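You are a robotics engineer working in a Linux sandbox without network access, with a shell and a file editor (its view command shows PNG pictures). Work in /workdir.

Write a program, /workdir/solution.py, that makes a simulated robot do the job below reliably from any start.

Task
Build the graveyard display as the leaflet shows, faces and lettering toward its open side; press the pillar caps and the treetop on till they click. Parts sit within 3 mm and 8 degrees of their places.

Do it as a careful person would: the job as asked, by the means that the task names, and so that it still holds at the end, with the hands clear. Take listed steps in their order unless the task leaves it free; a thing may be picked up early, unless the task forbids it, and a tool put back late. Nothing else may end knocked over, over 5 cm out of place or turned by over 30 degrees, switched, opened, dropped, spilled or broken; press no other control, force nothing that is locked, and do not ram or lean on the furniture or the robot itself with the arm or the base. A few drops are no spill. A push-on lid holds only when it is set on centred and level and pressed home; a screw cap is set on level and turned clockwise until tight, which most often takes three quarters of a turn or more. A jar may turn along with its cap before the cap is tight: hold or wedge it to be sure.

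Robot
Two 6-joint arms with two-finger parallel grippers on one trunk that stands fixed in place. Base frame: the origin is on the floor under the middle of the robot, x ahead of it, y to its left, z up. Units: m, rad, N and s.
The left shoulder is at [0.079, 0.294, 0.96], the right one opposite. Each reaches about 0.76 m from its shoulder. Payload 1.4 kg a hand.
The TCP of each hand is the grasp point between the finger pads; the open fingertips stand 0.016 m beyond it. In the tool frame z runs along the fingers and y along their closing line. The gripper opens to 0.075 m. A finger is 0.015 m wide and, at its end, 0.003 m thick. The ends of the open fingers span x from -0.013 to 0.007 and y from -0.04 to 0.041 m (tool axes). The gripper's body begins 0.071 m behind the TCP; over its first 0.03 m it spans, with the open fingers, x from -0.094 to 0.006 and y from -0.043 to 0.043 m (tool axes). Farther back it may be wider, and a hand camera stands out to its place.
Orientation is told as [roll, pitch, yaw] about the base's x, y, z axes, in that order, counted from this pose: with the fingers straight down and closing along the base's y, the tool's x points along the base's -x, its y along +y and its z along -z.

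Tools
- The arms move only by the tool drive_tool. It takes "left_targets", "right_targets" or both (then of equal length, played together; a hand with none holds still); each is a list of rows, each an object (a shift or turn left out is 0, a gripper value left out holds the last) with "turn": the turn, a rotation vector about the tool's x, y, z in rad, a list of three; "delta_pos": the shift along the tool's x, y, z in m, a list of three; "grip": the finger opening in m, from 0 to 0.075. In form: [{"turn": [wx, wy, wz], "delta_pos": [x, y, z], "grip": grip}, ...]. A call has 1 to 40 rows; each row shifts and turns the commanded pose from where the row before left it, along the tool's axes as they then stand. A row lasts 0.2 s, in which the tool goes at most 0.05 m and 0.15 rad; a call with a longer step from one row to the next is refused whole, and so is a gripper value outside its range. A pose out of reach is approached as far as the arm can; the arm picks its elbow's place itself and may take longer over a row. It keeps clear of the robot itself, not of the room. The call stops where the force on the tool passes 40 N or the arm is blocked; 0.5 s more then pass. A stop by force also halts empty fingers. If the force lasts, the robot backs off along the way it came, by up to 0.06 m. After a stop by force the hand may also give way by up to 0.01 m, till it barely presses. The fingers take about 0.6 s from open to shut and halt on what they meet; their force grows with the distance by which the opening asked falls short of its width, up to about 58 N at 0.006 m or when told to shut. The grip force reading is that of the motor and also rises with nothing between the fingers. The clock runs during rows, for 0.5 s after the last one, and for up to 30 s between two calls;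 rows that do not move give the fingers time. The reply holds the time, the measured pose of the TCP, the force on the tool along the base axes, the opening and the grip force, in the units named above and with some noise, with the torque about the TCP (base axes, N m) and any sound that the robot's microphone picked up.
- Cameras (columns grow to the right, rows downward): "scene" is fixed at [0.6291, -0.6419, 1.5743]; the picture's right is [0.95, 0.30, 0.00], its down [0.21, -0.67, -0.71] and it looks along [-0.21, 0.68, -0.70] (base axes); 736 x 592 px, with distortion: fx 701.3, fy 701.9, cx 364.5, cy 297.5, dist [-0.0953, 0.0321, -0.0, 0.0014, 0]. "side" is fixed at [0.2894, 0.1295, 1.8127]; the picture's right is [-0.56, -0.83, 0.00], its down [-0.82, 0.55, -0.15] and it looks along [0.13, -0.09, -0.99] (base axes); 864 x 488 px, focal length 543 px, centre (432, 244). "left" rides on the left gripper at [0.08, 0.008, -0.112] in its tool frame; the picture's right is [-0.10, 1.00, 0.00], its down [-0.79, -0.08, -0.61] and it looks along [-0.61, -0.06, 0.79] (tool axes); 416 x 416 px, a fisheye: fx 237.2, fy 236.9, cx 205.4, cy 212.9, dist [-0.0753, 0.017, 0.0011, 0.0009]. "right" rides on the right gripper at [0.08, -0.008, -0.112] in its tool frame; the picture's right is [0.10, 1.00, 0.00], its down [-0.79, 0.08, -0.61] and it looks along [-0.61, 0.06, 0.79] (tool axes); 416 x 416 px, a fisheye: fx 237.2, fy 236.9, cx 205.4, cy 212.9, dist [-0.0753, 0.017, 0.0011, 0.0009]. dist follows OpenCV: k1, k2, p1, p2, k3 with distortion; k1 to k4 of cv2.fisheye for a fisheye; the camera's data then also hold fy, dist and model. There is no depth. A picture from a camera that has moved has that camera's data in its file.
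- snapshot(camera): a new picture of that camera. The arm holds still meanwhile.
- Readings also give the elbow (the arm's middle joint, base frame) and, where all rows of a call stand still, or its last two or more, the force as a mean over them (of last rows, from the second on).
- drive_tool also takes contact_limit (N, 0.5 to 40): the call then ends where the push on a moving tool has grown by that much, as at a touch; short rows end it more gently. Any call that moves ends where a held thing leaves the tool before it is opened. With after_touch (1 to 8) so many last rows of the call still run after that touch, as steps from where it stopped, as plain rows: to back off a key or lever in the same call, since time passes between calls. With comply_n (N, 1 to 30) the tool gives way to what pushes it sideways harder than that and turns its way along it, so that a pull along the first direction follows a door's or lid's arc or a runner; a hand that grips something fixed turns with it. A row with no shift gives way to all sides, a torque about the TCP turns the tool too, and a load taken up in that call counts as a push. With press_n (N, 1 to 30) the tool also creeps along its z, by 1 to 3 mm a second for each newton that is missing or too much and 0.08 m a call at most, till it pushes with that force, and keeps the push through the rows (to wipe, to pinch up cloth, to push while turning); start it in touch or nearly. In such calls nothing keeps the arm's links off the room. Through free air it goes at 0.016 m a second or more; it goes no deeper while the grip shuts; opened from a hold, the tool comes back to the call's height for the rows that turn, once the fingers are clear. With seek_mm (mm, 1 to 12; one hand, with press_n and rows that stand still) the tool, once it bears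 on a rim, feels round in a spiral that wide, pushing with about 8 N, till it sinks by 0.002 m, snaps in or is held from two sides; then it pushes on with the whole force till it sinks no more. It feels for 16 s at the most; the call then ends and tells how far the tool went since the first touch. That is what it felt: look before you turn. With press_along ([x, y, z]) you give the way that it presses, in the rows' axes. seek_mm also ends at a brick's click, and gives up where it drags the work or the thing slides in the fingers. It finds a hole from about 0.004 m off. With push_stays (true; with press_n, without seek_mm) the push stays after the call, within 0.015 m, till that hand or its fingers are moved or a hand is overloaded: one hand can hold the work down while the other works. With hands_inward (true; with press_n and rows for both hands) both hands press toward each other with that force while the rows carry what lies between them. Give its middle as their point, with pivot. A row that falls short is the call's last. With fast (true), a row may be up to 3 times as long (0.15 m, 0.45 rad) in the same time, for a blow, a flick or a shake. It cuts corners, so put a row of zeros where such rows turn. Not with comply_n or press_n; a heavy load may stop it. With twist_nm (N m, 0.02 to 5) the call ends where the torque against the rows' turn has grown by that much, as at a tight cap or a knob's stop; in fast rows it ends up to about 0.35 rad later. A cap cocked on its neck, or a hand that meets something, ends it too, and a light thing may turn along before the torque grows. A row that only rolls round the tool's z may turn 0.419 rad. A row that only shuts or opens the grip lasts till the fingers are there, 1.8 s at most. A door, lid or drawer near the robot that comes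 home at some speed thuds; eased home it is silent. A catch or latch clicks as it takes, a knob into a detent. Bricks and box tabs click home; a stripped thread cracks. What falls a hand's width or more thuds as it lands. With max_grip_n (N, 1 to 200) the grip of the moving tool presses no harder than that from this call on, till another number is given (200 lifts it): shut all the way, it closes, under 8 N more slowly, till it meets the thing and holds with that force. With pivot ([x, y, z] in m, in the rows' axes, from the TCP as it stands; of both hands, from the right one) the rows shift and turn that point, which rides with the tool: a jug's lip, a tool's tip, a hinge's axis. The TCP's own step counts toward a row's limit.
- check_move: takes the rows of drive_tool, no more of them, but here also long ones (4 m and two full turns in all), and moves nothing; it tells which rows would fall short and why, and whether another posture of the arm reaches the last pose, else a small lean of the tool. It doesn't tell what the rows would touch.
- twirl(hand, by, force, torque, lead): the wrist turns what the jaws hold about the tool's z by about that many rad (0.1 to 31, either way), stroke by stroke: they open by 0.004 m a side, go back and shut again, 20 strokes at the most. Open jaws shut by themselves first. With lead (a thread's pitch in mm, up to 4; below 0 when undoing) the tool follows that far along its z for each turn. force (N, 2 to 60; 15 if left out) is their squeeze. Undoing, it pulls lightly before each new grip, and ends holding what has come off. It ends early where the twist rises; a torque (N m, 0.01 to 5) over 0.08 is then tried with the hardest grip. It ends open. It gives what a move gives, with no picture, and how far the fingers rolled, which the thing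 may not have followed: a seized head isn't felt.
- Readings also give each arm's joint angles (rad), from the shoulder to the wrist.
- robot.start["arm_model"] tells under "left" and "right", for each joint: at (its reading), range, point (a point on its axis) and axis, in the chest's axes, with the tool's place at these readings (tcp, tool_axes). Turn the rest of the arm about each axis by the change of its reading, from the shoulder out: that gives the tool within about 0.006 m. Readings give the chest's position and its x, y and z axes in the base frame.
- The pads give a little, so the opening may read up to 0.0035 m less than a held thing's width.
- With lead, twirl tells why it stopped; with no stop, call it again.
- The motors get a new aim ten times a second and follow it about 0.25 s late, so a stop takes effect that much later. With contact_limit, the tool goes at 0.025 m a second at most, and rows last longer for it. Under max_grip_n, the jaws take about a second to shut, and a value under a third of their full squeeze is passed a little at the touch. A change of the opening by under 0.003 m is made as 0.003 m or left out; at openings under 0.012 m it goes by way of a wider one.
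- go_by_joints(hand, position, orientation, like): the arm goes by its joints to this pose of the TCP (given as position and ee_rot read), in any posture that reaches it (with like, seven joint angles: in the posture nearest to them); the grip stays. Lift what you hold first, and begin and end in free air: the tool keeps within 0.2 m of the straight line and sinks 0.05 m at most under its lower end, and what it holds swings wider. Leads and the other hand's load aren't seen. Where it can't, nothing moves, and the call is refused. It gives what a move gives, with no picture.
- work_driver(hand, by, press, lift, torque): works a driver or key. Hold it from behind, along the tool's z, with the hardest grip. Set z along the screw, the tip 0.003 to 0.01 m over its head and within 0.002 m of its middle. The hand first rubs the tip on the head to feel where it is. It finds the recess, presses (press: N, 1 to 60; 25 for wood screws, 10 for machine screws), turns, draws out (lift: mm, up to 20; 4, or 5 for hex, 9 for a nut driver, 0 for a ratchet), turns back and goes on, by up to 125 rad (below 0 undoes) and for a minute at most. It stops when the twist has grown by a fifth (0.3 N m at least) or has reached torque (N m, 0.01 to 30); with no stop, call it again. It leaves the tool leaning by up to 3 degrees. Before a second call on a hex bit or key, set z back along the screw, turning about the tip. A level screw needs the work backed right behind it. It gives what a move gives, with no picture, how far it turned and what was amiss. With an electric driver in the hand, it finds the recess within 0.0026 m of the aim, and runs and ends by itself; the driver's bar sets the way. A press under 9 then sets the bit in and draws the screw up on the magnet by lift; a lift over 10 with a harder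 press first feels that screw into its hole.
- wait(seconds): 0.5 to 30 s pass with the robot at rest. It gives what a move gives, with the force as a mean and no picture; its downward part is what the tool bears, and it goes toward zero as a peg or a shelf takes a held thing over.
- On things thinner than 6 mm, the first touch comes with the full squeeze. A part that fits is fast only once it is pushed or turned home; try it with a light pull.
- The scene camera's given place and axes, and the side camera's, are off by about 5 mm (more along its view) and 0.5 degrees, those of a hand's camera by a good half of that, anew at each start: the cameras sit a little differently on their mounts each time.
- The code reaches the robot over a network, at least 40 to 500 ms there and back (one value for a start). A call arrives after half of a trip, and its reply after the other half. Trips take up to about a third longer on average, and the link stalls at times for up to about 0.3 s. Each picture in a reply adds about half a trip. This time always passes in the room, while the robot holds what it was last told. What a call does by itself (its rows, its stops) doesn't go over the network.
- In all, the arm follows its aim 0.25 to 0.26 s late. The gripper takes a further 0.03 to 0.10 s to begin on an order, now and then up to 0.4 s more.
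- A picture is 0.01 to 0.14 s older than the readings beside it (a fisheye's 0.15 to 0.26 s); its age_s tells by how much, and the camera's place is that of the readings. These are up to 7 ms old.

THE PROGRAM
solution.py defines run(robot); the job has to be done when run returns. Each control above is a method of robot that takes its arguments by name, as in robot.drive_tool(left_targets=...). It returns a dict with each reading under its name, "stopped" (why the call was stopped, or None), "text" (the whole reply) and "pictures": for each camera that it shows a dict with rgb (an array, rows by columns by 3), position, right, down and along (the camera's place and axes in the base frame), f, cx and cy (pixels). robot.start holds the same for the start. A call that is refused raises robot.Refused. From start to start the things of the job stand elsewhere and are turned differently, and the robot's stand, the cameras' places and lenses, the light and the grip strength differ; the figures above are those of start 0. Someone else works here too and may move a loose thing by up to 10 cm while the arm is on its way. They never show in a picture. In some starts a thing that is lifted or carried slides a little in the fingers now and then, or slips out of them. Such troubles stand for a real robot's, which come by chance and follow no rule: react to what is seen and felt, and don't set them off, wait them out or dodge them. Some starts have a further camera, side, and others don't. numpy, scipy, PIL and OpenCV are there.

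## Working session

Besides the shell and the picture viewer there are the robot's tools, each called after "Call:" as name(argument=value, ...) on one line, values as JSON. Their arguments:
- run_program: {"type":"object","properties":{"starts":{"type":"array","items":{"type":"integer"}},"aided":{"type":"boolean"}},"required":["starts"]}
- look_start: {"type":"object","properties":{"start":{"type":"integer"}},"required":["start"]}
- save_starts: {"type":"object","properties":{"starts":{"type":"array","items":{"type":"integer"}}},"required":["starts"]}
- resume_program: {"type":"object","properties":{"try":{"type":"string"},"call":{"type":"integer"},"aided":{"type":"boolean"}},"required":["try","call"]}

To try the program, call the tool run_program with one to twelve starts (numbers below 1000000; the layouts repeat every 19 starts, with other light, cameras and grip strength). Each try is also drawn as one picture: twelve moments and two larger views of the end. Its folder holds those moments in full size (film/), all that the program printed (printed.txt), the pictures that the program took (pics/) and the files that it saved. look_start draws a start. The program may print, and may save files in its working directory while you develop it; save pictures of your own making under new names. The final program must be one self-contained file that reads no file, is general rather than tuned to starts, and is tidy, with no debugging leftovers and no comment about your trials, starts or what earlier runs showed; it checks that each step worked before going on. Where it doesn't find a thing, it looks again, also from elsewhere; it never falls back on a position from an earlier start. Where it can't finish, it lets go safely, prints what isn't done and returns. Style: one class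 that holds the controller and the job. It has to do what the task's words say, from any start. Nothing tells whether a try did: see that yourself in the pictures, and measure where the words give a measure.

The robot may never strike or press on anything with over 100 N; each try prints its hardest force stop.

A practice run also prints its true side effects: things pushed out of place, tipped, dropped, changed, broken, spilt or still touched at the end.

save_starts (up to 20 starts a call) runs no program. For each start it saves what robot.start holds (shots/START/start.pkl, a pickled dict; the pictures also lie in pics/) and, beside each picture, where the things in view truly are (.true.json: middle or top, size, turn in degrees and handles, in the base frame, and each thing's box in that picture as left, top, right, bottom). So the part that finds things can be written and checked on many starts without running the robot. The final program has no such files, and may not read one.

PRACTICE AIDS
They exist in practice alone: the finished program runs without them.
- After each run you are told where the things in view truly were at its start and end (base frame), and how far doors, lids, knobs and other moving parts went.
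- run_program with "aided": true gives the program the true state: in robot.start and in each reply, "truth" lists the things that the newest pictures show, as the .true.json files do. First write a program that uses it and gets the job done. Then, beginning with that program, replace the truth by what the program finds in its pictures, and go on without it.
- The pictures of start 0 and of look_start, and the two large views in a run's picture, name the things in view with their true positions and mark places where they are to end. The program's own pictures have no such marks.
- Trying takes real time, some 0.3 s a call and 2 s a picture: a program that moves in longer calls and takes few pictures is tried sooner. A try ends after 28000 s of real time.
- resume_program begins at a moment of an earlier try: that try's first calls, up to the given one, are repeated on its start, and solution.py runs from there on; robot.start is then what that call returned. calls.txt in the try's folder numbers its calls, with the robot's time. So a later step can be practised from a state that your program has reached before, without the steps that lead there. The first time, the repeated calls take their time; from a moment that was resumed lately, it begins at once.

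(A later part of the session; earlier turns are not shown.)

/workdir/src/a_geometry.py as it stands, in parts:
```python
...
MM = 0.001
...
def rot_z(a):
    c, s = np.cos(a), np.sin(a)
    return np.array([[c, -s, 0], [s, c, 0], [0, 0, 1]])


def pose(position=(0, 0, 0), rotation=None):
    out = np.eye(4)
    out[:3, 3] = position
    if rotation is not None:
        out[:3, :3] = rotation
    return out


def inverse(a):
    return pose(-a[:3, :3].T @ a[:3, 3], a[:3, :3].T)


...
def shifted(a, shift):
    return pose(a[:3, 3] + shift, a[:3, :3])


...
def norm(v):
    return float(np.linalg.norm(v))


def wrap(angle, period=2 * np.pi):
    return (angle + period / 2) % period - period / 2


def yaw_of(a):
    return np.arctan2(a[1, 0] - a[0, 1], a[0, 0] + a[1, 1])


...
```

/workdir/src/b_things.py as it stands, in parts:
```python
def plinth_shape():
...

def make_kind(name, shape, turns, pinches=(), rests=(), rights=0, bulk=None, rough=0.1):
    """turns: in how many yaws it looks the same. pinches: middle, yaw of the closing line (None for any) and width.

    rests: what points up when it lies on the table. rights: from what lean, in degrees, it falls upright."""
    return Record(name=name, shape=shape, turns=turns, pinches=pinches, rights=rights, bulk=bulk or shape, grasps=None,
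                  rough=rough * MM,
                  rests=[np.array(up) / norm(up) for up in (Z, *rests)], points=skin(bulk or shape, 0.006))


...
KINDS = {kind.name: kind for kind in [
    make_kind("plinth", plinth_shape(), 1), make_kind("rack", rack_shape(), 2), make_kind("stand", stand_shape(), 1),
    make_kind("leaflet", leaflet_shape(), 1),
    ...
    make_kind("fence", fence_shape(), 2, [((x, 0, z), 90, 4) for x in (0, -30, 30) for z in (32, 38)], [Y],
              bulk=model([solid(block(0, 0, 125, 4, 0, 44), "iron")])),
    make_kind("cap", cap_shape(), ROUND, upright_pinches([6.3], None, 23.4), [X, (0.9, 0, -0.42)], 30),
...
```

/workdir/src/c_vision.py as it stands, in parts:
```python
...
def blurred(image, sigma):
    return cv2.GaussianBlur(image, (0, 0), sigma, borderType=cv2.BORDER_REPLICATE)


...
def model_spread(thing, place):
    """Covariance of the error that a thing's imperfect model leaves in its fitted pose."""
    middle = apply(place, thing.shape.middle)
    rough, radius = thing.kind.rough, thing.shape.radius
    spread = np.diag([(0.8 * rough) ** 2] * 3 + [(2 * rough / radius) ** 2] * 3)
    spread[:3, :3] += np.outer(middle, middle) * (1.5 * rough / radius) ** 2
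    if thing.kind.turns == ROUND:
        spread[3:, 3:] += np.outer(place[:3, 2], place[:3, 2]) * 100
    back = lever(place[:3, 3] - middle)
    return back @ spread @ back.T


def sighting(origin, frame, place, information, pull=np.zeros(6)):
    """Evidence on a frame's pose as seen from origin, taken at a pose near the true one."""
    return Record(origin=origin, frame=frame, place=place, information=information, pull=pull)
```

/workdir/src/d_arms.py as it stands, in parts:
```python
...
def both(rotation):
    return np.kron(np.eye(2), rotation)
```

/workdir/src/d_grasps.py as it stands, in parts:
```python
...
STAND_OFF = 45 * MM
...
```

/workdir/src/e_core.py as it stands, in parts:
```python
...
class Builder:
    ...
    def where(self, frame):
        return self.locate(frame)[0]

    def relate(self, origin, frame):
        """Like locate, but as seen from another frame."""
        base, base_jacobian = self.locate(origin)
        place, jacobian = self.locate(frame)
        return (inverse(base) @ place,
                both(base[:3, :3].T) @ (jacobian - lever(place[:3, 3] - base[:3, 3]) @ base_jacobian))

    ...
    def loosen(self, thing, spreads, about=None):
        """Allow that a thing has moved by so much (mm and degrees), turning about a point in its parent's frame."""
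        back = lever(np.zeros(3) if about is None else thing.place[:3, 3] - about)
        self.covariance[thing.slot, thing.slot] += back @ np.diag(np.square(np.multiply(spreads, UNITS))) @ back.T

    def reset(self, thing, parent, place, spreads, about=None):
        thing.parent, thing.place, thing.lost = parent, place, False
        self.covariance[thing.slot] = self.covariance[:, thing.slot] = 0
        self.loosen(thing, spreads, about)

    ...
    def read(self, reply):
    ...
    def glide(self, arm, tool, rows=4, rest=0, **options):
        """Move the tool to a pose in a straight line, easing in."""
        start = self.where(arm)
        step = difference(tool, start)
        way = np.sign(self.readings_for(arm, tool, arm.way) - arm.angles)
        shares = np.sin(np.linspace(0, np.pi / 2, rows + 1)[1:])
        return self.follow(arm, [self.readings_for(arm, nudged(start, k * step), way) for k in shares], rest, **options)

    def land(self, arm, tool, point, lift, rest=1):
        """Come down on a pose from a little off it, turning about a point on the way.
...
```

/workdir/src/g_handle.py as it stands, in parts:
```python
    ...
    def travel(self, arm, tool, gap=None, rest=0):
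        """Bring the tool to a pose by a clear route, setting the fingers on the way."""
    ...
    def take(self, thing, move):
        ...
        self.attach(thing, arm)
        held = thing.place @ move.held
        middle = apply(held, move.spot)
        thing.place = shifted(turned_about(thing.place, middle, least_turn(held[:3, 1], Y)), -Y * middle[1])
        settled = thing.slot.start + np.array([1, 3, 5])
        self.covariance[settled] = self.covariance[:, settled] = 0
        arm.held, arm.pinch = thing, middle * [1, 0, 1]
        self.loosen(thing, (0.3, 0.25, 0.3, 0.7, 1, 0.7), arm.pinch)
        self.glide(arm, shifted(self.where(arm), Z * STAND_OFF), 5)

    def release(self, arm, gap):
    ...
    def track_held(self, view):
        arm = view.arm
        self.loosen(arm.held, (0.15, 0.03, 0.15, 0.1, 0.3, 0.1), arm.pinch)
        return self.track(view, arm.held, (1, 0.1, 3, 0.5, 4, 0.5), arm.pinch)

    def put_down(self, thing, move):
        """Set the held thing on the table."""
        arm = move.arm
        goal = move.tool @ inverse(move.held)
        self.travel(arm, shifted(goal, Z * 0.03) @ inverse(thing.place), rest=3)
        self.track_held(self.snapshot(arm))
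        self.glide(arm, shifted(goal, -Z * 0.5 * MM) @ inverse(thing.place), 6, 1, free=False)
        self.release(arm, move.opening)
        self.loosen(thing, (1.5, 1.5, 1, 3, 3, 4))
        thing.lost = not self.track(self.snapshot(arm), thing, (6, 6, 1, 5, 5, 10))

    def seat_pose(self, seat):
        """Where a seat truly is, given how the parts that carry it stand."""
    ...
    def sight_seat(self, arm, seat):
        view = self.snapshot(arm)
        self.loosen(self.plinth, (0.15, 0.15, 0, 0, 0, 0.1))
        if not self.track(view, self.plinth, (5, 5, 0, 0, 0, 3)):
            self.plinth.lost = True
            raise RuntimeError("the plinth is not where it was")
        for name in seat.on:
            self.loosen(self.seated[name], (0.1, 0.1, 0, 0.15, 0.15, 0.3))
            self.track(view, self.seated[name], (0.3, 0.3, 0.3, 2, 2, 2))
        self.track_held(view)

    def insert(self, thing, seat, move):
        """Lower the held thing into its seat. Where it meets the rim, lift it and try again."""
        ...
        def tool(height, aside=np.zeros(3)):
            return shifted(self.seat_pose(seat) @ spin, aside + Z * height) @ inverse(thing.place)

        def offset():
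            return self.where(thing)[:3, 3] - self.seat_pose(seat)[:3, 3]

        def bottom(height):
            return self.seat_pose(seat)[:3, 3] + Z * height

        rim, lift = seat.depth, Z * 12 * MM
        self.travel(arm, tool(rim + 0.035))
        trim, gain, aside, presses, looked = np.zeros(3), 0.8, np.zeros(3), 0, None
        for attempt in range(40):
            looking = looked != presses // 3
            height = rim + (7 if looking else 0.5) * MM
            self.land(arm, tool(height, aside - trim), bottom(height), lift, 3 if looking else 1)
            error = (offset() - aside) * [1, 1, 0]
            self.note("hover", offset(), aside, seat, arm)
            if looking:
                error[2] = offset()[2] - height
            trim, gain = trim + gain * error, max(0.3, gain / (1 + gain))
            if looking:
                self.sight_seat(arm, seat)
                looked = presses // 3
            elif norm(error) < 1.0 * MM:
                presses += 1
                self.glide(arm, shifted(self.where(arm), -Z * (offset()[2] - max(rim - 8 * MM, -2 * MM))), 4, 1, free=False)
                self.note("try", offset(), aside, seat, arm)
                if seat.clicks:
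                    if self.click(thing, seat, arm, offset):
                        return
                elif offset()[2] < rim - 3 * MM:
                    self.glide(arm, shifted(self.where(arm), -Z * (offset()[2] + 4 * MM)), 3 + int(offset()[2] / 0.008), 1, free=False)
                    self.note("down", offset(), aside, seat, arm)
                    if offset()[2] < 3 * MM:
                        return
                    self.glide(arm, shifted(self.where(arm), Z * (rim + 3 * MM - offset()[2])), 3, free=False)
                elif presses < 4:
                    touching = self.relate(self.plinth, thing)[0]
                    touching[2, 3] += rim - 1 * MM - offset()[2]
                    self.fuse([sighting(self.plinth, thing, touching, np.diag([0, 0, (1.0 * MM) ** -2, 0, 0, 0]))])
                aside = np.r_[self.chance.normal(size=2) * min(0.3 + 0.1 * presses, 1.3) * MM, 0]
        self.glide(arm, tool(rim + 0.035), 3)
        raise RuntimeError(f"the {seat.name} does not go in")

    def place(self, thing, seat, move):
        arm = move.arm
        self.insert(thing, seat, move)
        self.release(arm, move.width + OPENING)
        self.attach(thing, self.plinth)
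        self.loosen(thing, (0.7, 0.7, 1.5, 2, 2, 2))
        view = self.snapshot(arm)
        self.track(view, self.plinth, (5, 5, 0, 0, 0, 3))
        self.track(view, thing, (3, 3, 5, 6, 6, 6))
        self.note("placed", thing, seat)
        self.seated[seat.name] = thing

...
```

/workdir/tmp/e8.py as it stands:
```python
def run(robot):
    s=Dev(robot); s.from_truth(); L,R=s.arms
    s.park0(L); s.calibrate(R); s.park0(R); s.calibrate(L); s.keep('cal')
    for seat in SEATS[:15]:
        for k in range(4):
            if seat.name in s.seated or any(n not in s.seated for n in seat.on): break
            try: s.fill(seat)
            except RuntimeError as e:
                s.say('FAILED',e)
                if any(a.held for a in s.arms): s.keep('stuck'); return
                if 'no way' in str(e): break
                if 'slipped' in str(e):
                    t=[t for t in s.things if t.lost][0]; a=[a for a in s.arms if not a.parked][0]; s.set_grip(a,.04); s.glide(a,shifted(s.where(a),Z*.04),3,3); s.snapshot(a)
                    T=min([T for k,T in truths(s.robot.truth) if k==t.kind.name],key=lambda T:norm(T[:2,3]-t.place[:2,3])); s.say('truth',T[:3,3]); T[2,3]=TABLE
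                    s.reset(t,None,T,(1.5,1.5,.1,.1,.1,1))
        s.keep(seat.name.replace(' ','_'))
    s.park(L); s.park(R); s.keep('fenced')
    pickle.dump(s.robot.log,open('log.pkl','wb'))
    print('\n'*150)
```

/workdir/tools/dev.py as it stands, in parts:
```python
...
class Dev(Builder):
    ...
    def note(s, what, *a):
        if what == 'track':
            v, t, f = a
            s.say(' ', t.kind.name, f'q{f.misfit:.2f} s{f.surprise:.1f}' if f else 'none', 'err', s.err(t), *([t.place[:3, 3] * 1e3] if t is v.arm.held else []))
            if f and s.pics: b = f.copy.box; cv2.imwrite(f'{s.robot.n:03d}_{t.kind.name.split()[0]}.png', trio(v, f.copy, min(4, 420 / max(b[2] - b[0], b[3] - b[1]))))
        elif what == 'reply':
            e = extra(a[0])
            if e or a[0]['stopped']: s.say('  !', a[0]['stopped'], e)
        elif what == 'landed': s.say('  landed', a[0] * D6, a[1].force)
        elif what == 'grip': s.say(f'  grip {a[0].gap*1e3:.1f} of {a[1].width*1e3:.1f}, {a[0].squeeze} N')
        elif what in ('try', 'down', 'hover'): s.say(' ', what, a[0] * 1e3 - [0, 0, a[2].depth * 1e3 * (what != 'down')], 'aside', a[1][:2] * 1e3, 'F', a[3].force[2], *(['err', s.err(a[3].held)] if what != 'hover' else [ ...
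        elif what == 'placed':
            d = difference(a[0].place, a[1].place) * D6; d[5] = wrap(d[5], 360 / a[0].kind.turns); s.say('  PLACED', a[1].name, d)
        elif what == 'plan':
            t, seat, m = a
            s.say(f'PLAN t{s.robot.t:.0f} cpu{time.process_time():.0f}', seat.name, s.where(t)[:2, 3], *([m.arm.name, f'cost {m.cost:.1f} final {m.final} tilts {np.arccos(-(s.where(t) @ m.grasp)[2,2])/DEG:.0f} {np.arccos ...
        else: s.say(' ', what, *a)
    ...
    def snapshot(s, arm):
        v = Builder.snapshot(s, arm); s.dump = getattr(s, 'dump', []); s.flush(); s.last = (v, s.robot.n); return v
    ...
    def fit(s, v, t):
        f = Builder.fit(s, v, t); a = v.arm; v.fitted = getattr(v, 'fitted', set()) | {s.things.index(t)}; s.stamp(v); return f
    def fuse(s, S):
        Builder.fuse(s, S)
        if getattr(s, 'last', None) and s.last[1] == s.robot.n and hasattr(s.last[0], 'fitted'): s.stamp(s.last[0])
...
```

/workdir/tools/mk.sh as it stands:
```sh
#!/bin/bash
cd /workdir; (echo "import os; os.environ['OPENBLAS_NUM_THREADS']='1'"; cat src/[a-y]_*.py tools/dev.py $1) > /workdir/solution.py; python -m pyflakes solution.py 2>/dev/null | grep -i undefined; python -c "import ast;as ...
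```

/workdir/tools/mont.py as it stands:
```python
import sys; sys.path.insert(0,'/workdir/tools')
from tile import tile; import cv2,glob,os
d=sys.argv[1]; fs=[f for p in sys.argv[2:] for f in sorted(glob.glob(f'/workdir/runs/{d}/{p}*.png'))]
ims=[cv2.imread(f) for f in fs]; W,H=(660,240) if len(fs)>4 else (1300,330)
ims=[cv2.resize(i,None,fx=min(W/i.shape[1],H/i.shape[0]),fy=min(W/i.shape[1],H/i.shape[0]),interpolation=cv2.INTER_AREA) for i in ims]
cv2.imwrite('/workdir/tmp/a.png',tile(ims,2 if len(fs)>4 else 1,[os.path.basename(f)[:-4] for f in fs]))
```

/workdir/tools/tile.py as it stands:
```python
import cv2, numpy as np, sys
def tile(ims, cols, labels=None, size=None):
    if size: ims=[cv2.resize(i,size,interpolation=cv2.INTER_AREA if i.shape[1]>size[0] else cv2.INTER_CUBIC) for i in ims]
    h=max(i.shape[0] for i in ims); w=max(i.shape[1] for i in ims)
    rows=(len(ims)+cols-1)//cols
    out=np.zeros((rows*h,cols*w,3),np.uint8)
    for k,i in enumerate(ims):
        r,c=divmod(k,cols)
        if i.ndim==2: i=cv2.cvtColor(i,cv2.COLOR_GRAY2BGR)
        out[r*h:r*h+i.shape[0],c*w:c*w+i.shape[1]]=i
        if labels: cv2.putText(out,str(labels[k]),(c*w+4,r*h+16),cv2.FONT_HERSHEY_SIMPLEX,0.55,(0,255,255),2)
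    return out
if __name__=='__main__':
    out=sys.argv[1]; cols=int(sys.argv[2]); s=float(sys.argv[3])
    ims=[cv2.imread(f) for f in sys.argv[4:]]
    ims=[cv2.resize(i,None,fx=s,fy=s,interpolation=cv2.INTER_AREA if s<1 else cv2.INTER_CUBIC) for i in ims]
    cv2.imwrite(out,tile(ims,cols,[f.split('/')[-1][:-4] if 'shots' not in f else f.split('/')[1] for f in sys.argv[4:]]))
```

View /workdir/tmp/a.png

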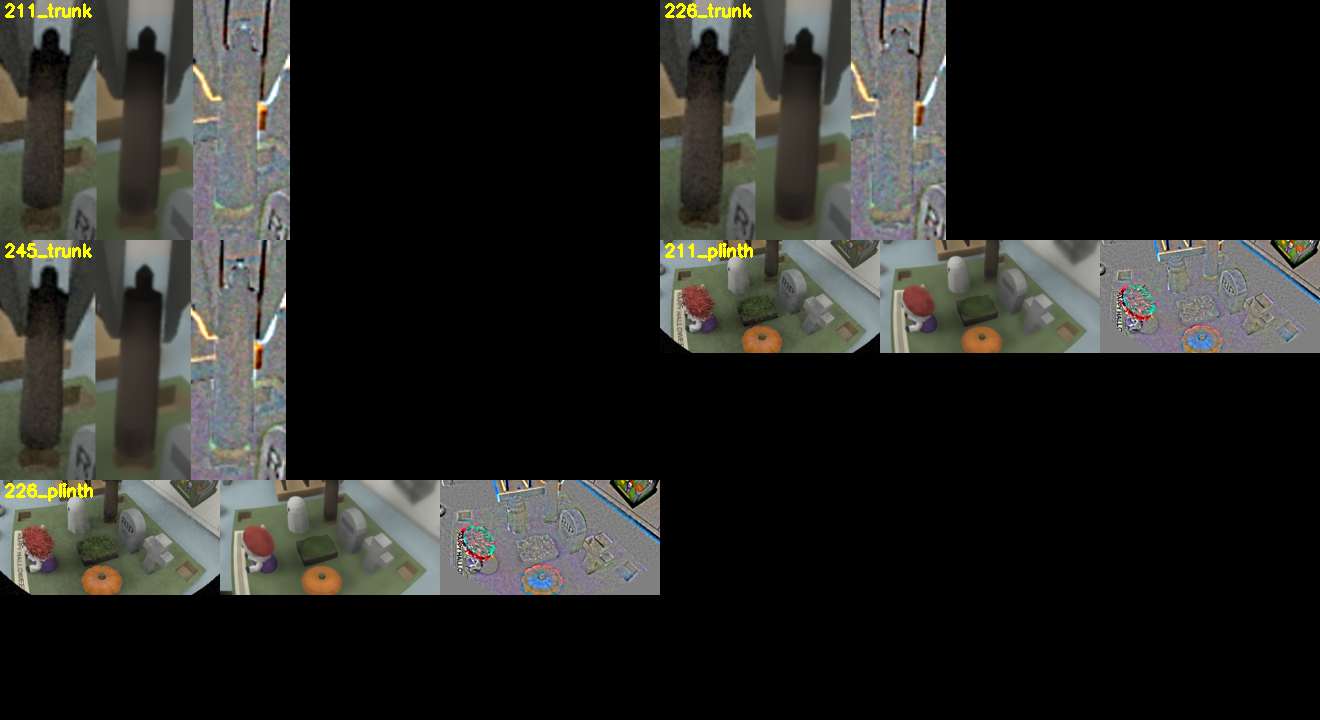

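```bash
cd /workdir && python - <<'E'
p='src/c_vision.py'; t=open(p).read()
t=t.replace("(1.5 * rough / radius) ** 2","(3 * rough / radius) ** 2")
open(p,'w').write(t)
p='src/b_things.py'; t=open(p).read()
t=t.replace("bulk=None, rough=0.1)","bulk=None, rough=0.2)").replace('make_kind("plinth", plinth_shape(), 1)','make_kind("plinth", plinth_shape(), 1, rough=0.08)')
t=t.replace('''4, 0, 44), "iron")])),''','''4, 0, 44), "iron")]), rough=0.12),''')
open(p,'w').write(t)
p='src/g_handle.py'; t=open(p).read()
t=t.replace("        self.glide(arm, shifted(self.where(arm), Z * STAND_OFF), 5)\n","        self.glide(arm, shifted(self.where(arm), Z * STAND_OFF), 5, 3)\n        self.track_held(self.snapshot(arm))\n")
t=t.replace('''        self.travel(arm, shifted(goal, Z * 0.03) @ inverse(thing.place), rest=3)
        self.track_held(self.snapshot(arm))
''','''        self.travel(arm, shifted(goal, Z * 0.03) @ inverse(thing.place))
''')
t=t.replace('''        self.track_held(view)

    def insert''','''        self.note("held", view, arm.held, self.fit(view, arm.held))

    def likely_gap(self, thing, seat, misses):
        """The shift from the seat that is most likely to fit, given the tool poses that did not."""
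        slope = both(self.where(self.plinth)[:3, :3]) @ self.relate(self.plinth, thing)[1]
        spread = (slope @ self.covariance @ slope.T)[:2, :2]
        grid = np.stack(np.meshgrid(*[np.arange(-24, 25) * 0.25 * MM] * 2), -1)
        belief = 0
        for share, wider in ((0.7, spread + np.eye(2) * (0.35 * MM) ** 2), (0.3, 6 * spread + np.eye(2) * (0.8 * MM) ** 2)):
            belief += share / np.sqrt(np.linalg.det(wider)) * np.exp(-0.5 * np.sum(grid @ np.linalg.inv(wider) * grid, -1))
        middle = self.seat_pose(seat)[:2, 3]
        for miss in misses:
            tried = (self.where(self.plinth) @ miss @ thing.place)[:2, 3] - middle
            belief *= 1 - 0.6 * np.exp(-0.5 * np.sum((grid - tried) ** 2, -1) / (0.55 * MM) ** 2)
        return np.r_[grid.reshape(-1, 2)[blurred(belief, 2.5).argmax()], 0]

    def insert''')
a=t.index("        rim, lift = seat.depth"); b=t.index("    def place(")
t=t[:a]+'''        rim, lift = seat.depth, Z * 12 * MM
        self.travel(arm, tool(rim + 0.035))
        trim, gain, misses = np.zeros(3), 0.8, []
        for attempt in range(50):
            looking = attempt % 9 == 0
            height = rim + (7 if looking else 0.5) * MM
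            aside = self.likely_gap(thing, seat, misses)
            self.land(arm, tool(height, aside - trim), bottom(height), lift, 3 if looking else 1)
            error = (offset() - aside - Z * height) * [1, 1, looking]
            self.note("hover", offset(), aside, seat, arm)
            trim, gain = trim + gain * error, max(0.3, gain / (1 + gain))
            if looking:
                self.sight_seat(arm, seat)
            elif norm(error) < 1.8 * MM:
                misses.append(self.relate(self.plinth, arm)[0])
                self.glide(arm, shifted(self.where(arm), -Z * (offset()[2] - max(rim - 7 * MM, -2 * MM))), 4, 1, free=False)
                misses.append(self.relate(self.plinth, arm)[0])
                self.note("try", offset(), aside, seat, arm)
                if seat.clicks:
                    if self.click(thing, seat, arm, offset):
                        return
                elif offset()[2] < rim - 3 * MM:
                    self.glide(arm, shifted(self.where(arm), -Z * (offset()[2] + 4 * MM)), 3 + int(offset()[2] / 0.008), 1, free=False)
                    self.note("down", offset(), aside, seat, arm)
                    if offset()[2] < 3 * MM:
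                        return
                    self.glide(arm, shifted(self.where(arm), Z * (rim + 3 * MM - offset()[2])), 3, free=False)
                elif len(misses) <= 2:
                    touching = self.relate(self.plinth, thing)[0]
                    touching[2, 3] += rim - 0.7 * MM - offset()[2]
                    self.fuse([sighting(self.plinth, thing, touching, np.diag([0, 0, (0.7 * MM) ** -2, 0, 0, 0]))])
        self.glide(arm, tool(rim + 0.035), 3)
        raise RuntimeError(f"the {seat.name} does not go in")

'''+t[b:]
t=t.replace('''        self.loosen(thing, (0.7, 0.7, 1.5, 2, 2, 2))
''','''        spin = wrap(yaw_of(thing.place) - yaw_of(seat.place), 2 * np.pi / thing.kind.turns)
        self.reset(thing, self.plinth, seat.place @ pose(rotation=rot_z(yaw_of(thing.place) - yaw_of(seat.place) - spin * (seat.kind.name != "treetop"))),
                   (0.3, 0.3, 0.3, 1, 1, 2))
''')
open(p,'w').write(t)
p='tools/dev.py'; t=open(p).read()
t=t.replace("if what == 'track':","if what in ('track', 'held'):")
open(p,'w').write(t)
E
sed -i "s/s.keep('stuck'); return/s.keep('stuck'); print('\\\\n'*3000); return/; s/print('\\\\n'\*150)/print('\\\\n'*3000)/" tmp/e8.py; tail -12 tmp/e8.py | head -3; tools/mk.sh tmp/e8.py
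```

```text
            except RuntimeError as e:
                s.say('FAILED',e)
                if any(a.held for a in s.arms): s.keep('stuck'); print('\n'*3000); return
```

Call:
run_program(starts=[1,3], aided=true)

```text
start 1: the program ran to its end; ended at 553 s after 277 calls; force stops 0; side effects: yard fence is still touched; picture: runs/022_start1/film.png
truly, at the start (base frame, m): display plinth middle [0.456, 0.021, 0.753], turned -91.0 degrees; stone pillar middle [0.563, 0.245, 0.772], turned 86.0 degrees; stone pillar middle [0.279, 0.262, 0.772], turned -115.0 degrees; stone pillar middle [0.284, 0.193, 0.772], turned 37.0 degrees; stone pillar middle [0.339, 0.22, 0.772], turned 169.0 degrees; fence panel middle [0.535, 0.205, 0.766], turned -90.0 degrees; fence panel middle [0.497, 0.205, 0.766], turned -90.0 degrees; fence panel middle [0.459, 0.205, 0.766], turned -90.0 degrees; headstone middle [0.567, -0.131, 0.767], turned 146.0 degrees; stone cross middle [0.5, -0.191, 0.773], turned -90.0 degrees; tree trunk middle [0.5, -0.245, 0.78], turned -90.0 degrees; moss mound middle [0.275, -0.075, 0.753], turned -167.0 degrees; orange model pumpkin middle [0.354, -0.195, 0.755], turned -104.0 degrees; yellow model pumpkin middle [0.636, -0.271, 0.752], turned 127.0 degrees; model ghost middle [0.391, -0.1, 0.76], turned 51.0 degrees; tiny doll middle [0.3, -0.212, 0.762], turned 9.0 degrees
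truly, at the end (base frame, m): display plinth middle [0.455, 0.021, 0.753], turned -91.0 degrees; stone pillar middle [0.386, -0.046, 0.776], turned -1.0 degrees; stone pillar middle [0.525, 0.088, 0.776], turned -91.0 degrees; stone pillar middle [0.522, -0.048, 0.776], turned -90.0 degrees; stone pillar middle [0.389, 0.09, 0.776], turned 178.0 degrees; fence panel middle [0.535, 0.205, 0.766], turned -90.0 degrees; fence panel middle [0.497, 0.205, 0.766], turned -90.0 degrees; fence panel middle [0.54, 0.009, 0.885], turned -91.0 degrees; headstone middle [0.494, 0.016, 0.771], turned -91.0 degrees; stone cross middle [0.492, -0.022, 0.773], turned -91.0 degrees; tree trunk middle [0.492, 0.056, 0.779], turned -47.0 degrees; moss mound middle [0.459, 0.017, 0.757], turned 89.0 degrees; orange model pumpkin middle [0.449, -0.019, 0.771], turned -59.0 degrees; yellow model pumpkin middle [0.636, -0.271, 0.752], turned 127.0 degrees; model ghost middle [0.455, 0.059, 0.776], turned -91.0 degrees; tiny doll middle [0.406, 0.016, 0.778], turned -92.0 degrees

start 3: the program ran to its end; ended at 731 s after 395 calls; force stops 0; side effects: yard pillar on the floor; picture: runs/022_start3/film.png
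truly, at the start (base frame, m): display plinth middle [0.494, 0.046, 0.753], turned -89.0 degrees; stone pillar middle [0.405, 0.186, 0.772], turned -5.0 degrees; stone pillar middle [0.285, 0.21, 0.772], turned -171.0 degrees; stone pillar middle [0.321, 0.288, 0.772], turned -166.0 degrees; stone pillar middle [0.267, 0.292, 0.772], turned 152.0 degrees; fence panel middle [0.535, 0.255, 0.766], turned -90.0 degrees; fence panel middle [0.497, 0.255, 0.766], turned -90.0 degrees; fence panel middle [0.459, 0.255, 0.766], turned -90.0 degrees; headstone middle [0.425, -0.131, 0.767], turned 92.0 degrees; stone cross middle [0.5, -0.141, 0.773], turned -90.0 degrees; tree trunk middle [0.5, -0.195, 0.78], turned -90.0 degrees; moss mound middle [0.274, -0.113, 0.753], turned -52.0 degrees; orange model pumpkin middle [0.325, -0.113, 0.755], turned -89.0 degrees; yellow model pumpkin middle [0.403, -0.198, 0.752], turned -156.0 degrees; model ghost middle [0.368, -0.076, 0.76], turned -90.0 degrees; tiny doll middle [0.572, -0.122, 0.762], turned -49.0 degrees
truly, at the end (base frame, m): display plinth middle [0.492, 0.046, 0.753], turned -90.0 degrees; stone pillar middle [0.405, 0.186, 0.772], turned -5.0 degrees; stone pillar middle [0.285, 0.21, 0.772], turned -171.0 degrees; stone pillar middle [0.321, 0.288, 0.772], turned -166.0 degrees; stone pillar middle [0.692, 0.422, 0.009], turned 74.0 degrees; fence panel middle [0.535, 0.255, 0.766], turned -90.0 degrees; fence panel middle [0.497, 0.255, 0.766], turned -90.0 degrees; fence panel middle [0.459, 0.255, 0.766], turned -90.0 degrees; headstone middle [0.53, 0.043, 0.771], turned -90.0 degrees; stone cross middle [0.531, 0.004, 0.773], turned -90.0 degrees; tree trunk middle [0.528, 0.082, 0.78], turned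 -60.0 degrees; moss mound middle [0.496, 0.042, 0.757], turned -90.0 degrees; orange model pumpkin middle [0.486, 0.005, 0.771], turned 104.0 degrees; yellow model pumpkin middle [0.451, 0.082, 0.768], turned -74.0 degrees; model ghost middle [0.489, 0.084, 0.776], turned -91.0 degrees; tiny doll middle [0.443, 0.04, 0.778], turned -88.0 degrees
```

```bash
cd /workdir && cat > tools/brief.py <<'E'
import sys,re
for d in sys.argv[1:]:
    n=0; print('==',d)
    for l in open(f'/workdir/runs/{d}/printed.txt'):
        l=re.sub(' +',' ',l.rstrip()); w=l.split()
        if len(w)<2: continue
        if w[1]=='try': n+=1
        elif w[1]=='PLAN': n=0; print(l[:110])
        elif w[1]=='down': print('  ',n,'tries',re.sub('aside.*F','F',l))
        elif w[1] in('FAILED','!','truth'): print('  ',n,l[:140])
E
python tools/brief.py 022_start1 022_start3; grep -v '^$' runs/022_start1/printed.txt | tail -22 | cut -c1-150
```

```text
== 022_start1
30 PLAN t54 cpu4 yellow pumpkin [ 0.64 -0.27] NONE
   0 30 FAILED no way to bring the yellow pumpkin to its place
30 PLAN t54 cpu4 orange pumpkin [ 0.35 -0.2 ] right cost 0.9 final True tilts 0 0 w30 z11 lean False
   1 tries 50 down [-1.69 0.58 -0.94] F 4.5 err [-1.8 -0.3 -1.4]
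53 PLAN t99 cpu6 mound [ 0.28 -0.07] left cost 7.2 final False tilts 0 0 w24 z18 lean False
66 PLAN t130 cpu6 mound [0.39 0.17] left cost 5.1 final True tilts 1 0 w32 z18 lean False
   1 tries 83 down [-1.04 0.59 1.05] F 5.1 err [-0.1 0.6 0.3]
86 PLAN t167 cpu8 cross [ 0.5 -0.19] right cost 0.8 final True tilts 20 20 w28 z42 lean False
   1 tries 102 down [ 0.3 -1.81 -0.19] F 3.7 err [ 1. -1.5 -0.4]
105 PLAN t203 cpu9 headstone [ 0.57 -0.13] right cost 1.3 final True tilts 30 30 w10 z42 lean False
   3 tries 128 down [-1. -1.12 0.46] F 3.5 err [-1.1 -1. -0.2]
131 PLAN t249 cpu10 doll [ 0.3 -0.21] right cost 0.6 final True tilts 0 0 w22 z16 lean False
   1 tries 146 down [-0.35 -0.34 -0.15] F 3.4 err [-0.1 -0.1 0.3]
149 PLAN t283 cpu12 ghost [ 0.39 -0.1 ] left cost 0.9 final True tilts 10 10 w22 z20 lean False
   1 tries 168 down [-0.17 -3.15 -0.26] F 3.2 err [-1.3 -2.1 -0.8]
171 PLAN t337 cpu14 trunk [ 0.5 -0.24] right cost 1.0 final True tilts 30 30 w14 z54 lean False
   1 tries 191 down [-0.13 -0.11 0.82] F 4.5 err [-1.4 -1.7 0.3]
194 PLAN t380 cpu15 back left pillar [0.28 0.26] left cost 0.9 final True tilts 10 10 w18 z37 lean False
   1 tries 210 down [ 0.4 0.33 -1.18] F 4.2 err [-0.1 -0.6 -2. ]
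213 PLAN t420 cpu17 back right pillar [0.28 0.19] right cost 1.4 final True tilts 30 30 w18 z49 lean False
   1 tries 229 down [ 1.57 -1.15 -1.85] F 2.5 err [ 0.6 -1.9 -2.7]
232 PLAN t464 cpu18 front left pillar [0.34 0.22] left cost 0.5 final True tilts 0 0 w18 z37 lean False
   1 tries 248 down [-0.71 -0.65 -0.62] F 4.1 err [-0.7 0. -1.5]
251 PLAN t501 cpu19 front right pillar [0.56 0.24] left cost 0.8 final True tilts 20 20 w18 z49 lean False
   1 tries 266 down [-0.4 -0.58 1.76] F 5.1 err [-1.1 0.1 1.9]
269 PLAN t535 cpu21 back fence [0.46 0.2 ] left cost 1.4 final True tilts 30 30 w4 z38 lean False
   0 277 FAILED the arm did not get through
== 022_start3
28 PLAN t51 cpu4 yellow pumpkin [ 0.4 -0.2] right cost 3.3 final True tilts 10 10 w23 z8 lean False
   1 tries 46 down [-0.02 -0.81 0.01] F 2.8 err [-0.4 -1.3 0. ]
49 PLAN t94 cpu6 orange pumpkin [ 0.33 -0.11] left cost 1.3 final True tilts 0 0 w30 z11 lean False
   1 tries 67 down [-1.85 -0.55 -0.41] F 1.7 err [-1.5 -1.6 -0.9]
70 PLAN t144 cpu8 mound [ 0.27 -0.11] right cost 7.3 final False tilts 20 20 w32 z18 lean False
83 PLAN t173 cpu8 mound [0.33 0.01] left cost 5.3 final True tilts 3 0 w32 z18 lean False
   1 tries 103 down [ 0.47 -0.07 0.32] F 5.5 err [ 0.5 -0.1 -0.4]
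106 PLAN t219 cpu9 cross [ 0.5 -0.14] right cost 1.1 final True tilts 30 30 w28 z42 lean False
   1 tries 122 down [ 1.26 -0.75 -1.06] F 5.4 err [ 1.1 -1.4 -1.3]
125 PLAN t258 cpu11 headstone [ 0.42 -0.13] right cost 3.5 final False tilts 0 0 w10 z28 lean False
137 PLAN t285 cpu12 headstone [0.33 0. ] left cost 1.1 final True tilts 19 20 w10 z42 lean False
   1 tries 157 down [-1.45 1.08 -0.65] F 2.9 err [-1.5 1.1 -1.4]
160 PLAN t333 cpu14 doll [ 0.57 -0.12] right cost 1.3 final True tilts 30 30 w22 z16 lean False
   1 tries 176 down [ 1.04 -1.14 -0.92] F 4.6 err [ 0.6 -1.7 -0.4]
179 PLAN t372 cpu16 ghost [ 0.37 -0.08] left cost 0.7 final True tilts 20 20 w22 z20 lean False
   1 tries 195 down [-1.42 0.89 -0.85] F 4.1 err [-0.8 0.9 -1.3]
198 PLAN t414 cpu17 trunk [ 0.5 -0.2] right cost 1.4 final True tilts 30 30 w14 z54 lean False
   1 tries 214 down [ 0.99 0.42 -0.05] F 3.1 err [ 1.5 0.9 -0.6]
217 PLAN t455 cpu19 back left pillar [0.27 0.29] left cost 1.1 final True tilts 20 20 w18 z49 lean False
   0 229 FAILED the fingers did not get the pillar
229 PLAN t481 cpu19 back left pillar [0.27 0.29] left cost 1.0 final True tilts 20 20 w18 z49 lean False
   0 240 FAILED the fingers did not get the pillar
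240 PLAN t497 cpu20 back left pillar [0.27 0.29] left cost 1.0 final True tilts 20 20 w18 z49 lean False
   0 251 FAILED the fingers did not get the pillar
251 PLAN t513 cpu20 back left pillar [0.27 0.29] left cost 1.0 final True tilts 20 20 w18 z49 lean False
   0 262 FAILED the fingers did not get the pillar
262 PLAN t529 cpu21 back right pillar [0.27 0.29] left cost 3.7 final False tilts 20 20 w18 z49 lean False
   0 273 FAILED the fingers did not get the pillar
273 PLAN t546 cpu22 back right pillar [0.27 0.29] left cost 3.7 final False tilts 20 20 w18 z49 lean False
   0 284 FAILED the fingers did not get the pillar
284 PLAN t563 cpu23 back right pillar [0.27 0.29] left cost 3.7 final False tilts 20 20 w18 z49 lean False
   0 295 FAILED the fingers did not get the pillar
295 PLAN t579 cpu24 back right pillar [0.27 0.29] left cost 3.7 final False tilts 20 20 w18 z49 lean False
   0 306 FAILED the fingers did not get the pillar
306 PLAN t596 cpu24 front left pillar [0.27 0.29] left cost 0.8 final True tilts 20 20 w18 z49 lean False
   0 317 FAILED the fingers did not get the pillar
317 PLAN t612 cpu24 front left pillar [0.27 0.3 ] left cost 0.8 final True tilts 20 20 w18 z49 lean False
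   0 328 FAILED the fingers did not get the pillar
328 PLAN t628 cpu25 front left pillar [0.27 0.3 ] left cost 0.8 final True tilts 20 20 w18 z49 lean False
   0 339 FAILED the fingers did not get the pillar
339 PLAN t644 cpu25 front left pillar [0.27 0.3 ] left cost 0.8 final True tilts 20 20 w18 z49 lean False
   0 350 FAILED the fingers did not get the pillar
350 PLAN t660 cpu26 front right pillar [0.27 0.3 ] left cost 3.0 final False tilts 20 20 w18 z49 lean False
   0 361 FAILED the fingers did not get the pillar
361 PLAN t677 cpu27 front right pillar [0.27 0.3 ] left cost 3.0 final False tilts 20 20 w18 z49 lean False
   0 372 FAILED the fingers did not get the pillar
372 PLAN t694 cpu28 front right pillar [0.27 0.3 ] left cost 3.0 final False tilts 20 20 w18 z49 lean False
   0 383 FAILED the fingers did not get the pillar
383 PLAN t711 cpu29 front right pillar [0.27 0.3 ] left cost 3.0 final False tilts 20 20 w18 z49 lean False
   0 394 FAILED the fingers did not get the pillar
251 PLAN t501 cpu19 front right pillar [0.56 0.24] left cost 0.8 final True tilts 20 20 w18 z49 lean False
253   pillar q0.12 s1.5 err [-2.   1.   0.1]
255   landed [ 0.86 -1.01 -0.21  0.04  0.04 -0.07] [-2.2  0.4  0.5]
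256   grip 17.3 of 18.0, 54.2 N
258   pillar q0.10 s1.9 err [ 0.7 -1.   0.2] [17.04 -0.   56.04]
261   hover [-0.81 -0.16  7.22] aside [0. 0.] F -0.23
262   plinth q0.19 s1.4 err 
262   pillar q0.30 s1.9 err [-0.5 -0.4  1.5] [17.14  0.28 55.85]
264   hover [ 0.31 -0.68  0.75] aside [0. 0.] F 0.1
265   try [-0.52 -0.59 -8.17] aside [0. 0.] F 0.9 err [-1.2  0.1  2. ]
266   down [-0.4  -0.58  1.76] aside [0. 0.] F 5.1 err [-1.1  0.1  1.9]
269   plinth q0.16 s0.9 err 
269   pillar q0.12 s1.3 err [-0.7  0.8  0.2]
269   PLACED front right pillar [ 0.18 -0.09  0.17  0.45  0.56  0.14]
269 kept front_right_pillar
269 PLAN t535 cpu21 back fence [0.46 0.2 ] left cost 1.4 final True tilts 30 30 w4 z38 lean False
271   fence q0.27 s3.3 err [-1.8  0.9  0. ]
273   landed [-0.66 -1.25  0.13 -0.02  0.17 -0.12] [ 0.6 -0.6 -0.2]
274   grip 3.0 of 4.0, 53.4 N
276   fence q0.37 s1.9 err [ 0.   1.9 -0.4] [19.63 -0.   42.57]
277 FAILED the arm did not get through
277 kept stuck
```

```bash
cd /workdir && grep -A9 "^217 PLAN" runs/022_start3/printed.txt | cut -c1-150; python tools/mont.py 022_start3 '2[1-3]?_pillar'; python - <<'E'
import cv2,glob
a=cv2.imread('/workdir/tmp/a.png'); f=sorted(glob.glob('/workdir/runs/022_start1/film/*')); print(f[-3:]); b=cv2.imread('/workdir/runs/022_start1/film.png')[600:]
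import numpy as np; W=max(a.shape[1],b.shape[1]); p=lambda i:np.pad(i,((0,0),(0,W-i.shape[1]),(0,0)))
cv2.imwrite('/workdir/tmp/a.png',np.vstack([p(a[:660]),p(b)]))
E
tail -3 runs/022_start1/calls.txt | cut -c1-300
```

```text
217 PLAN t455 cpu19 back left pillar [0.27 0.29] left cost 1.1 final True tilts 20 20 w18 z49 lean False
220   pillar q0.35 s1.3 err [ 3.7 -1.3  0.1]
222   landed [-2.5  -1.33 -1.02 -0.5   0.56 -0.12] [0.  0.3 0.4]
224   landed [-1.67 -3.83 12.67 -2.24  0.5   0.75] [0.1 2.3 9.6]
226   landed [-6.67 -9.87 11.04 -3.46  1.83  0.76] [-0.7  0.   8.5]
227   grip 0.0 of 18.0, 39.8 N
229 FAILED the fingers did not get the pillar
229 PLAN t481 cpu19 back left pillar [0.27 0.29] left cost 1.0 final True tilts 20 20 w18 z49 lean False
231   pillar q0.19 s0.8 err [-49.7   5.    0.1]
233   landed [-2.93 -1.16 -1.15 -0.53  0.56  0.02] [-0.7  0.4  0.1]
['/workdir/runs/022_start1/film/09_361s.png', '/workdir/runs/022_start1/film/10_458s.png', '/workdir/runs/022_start1/film/11_553s.png']
275 547.4 s drive_tool
276 547.6 s snapshot
277 553.2 s drive_tool
```

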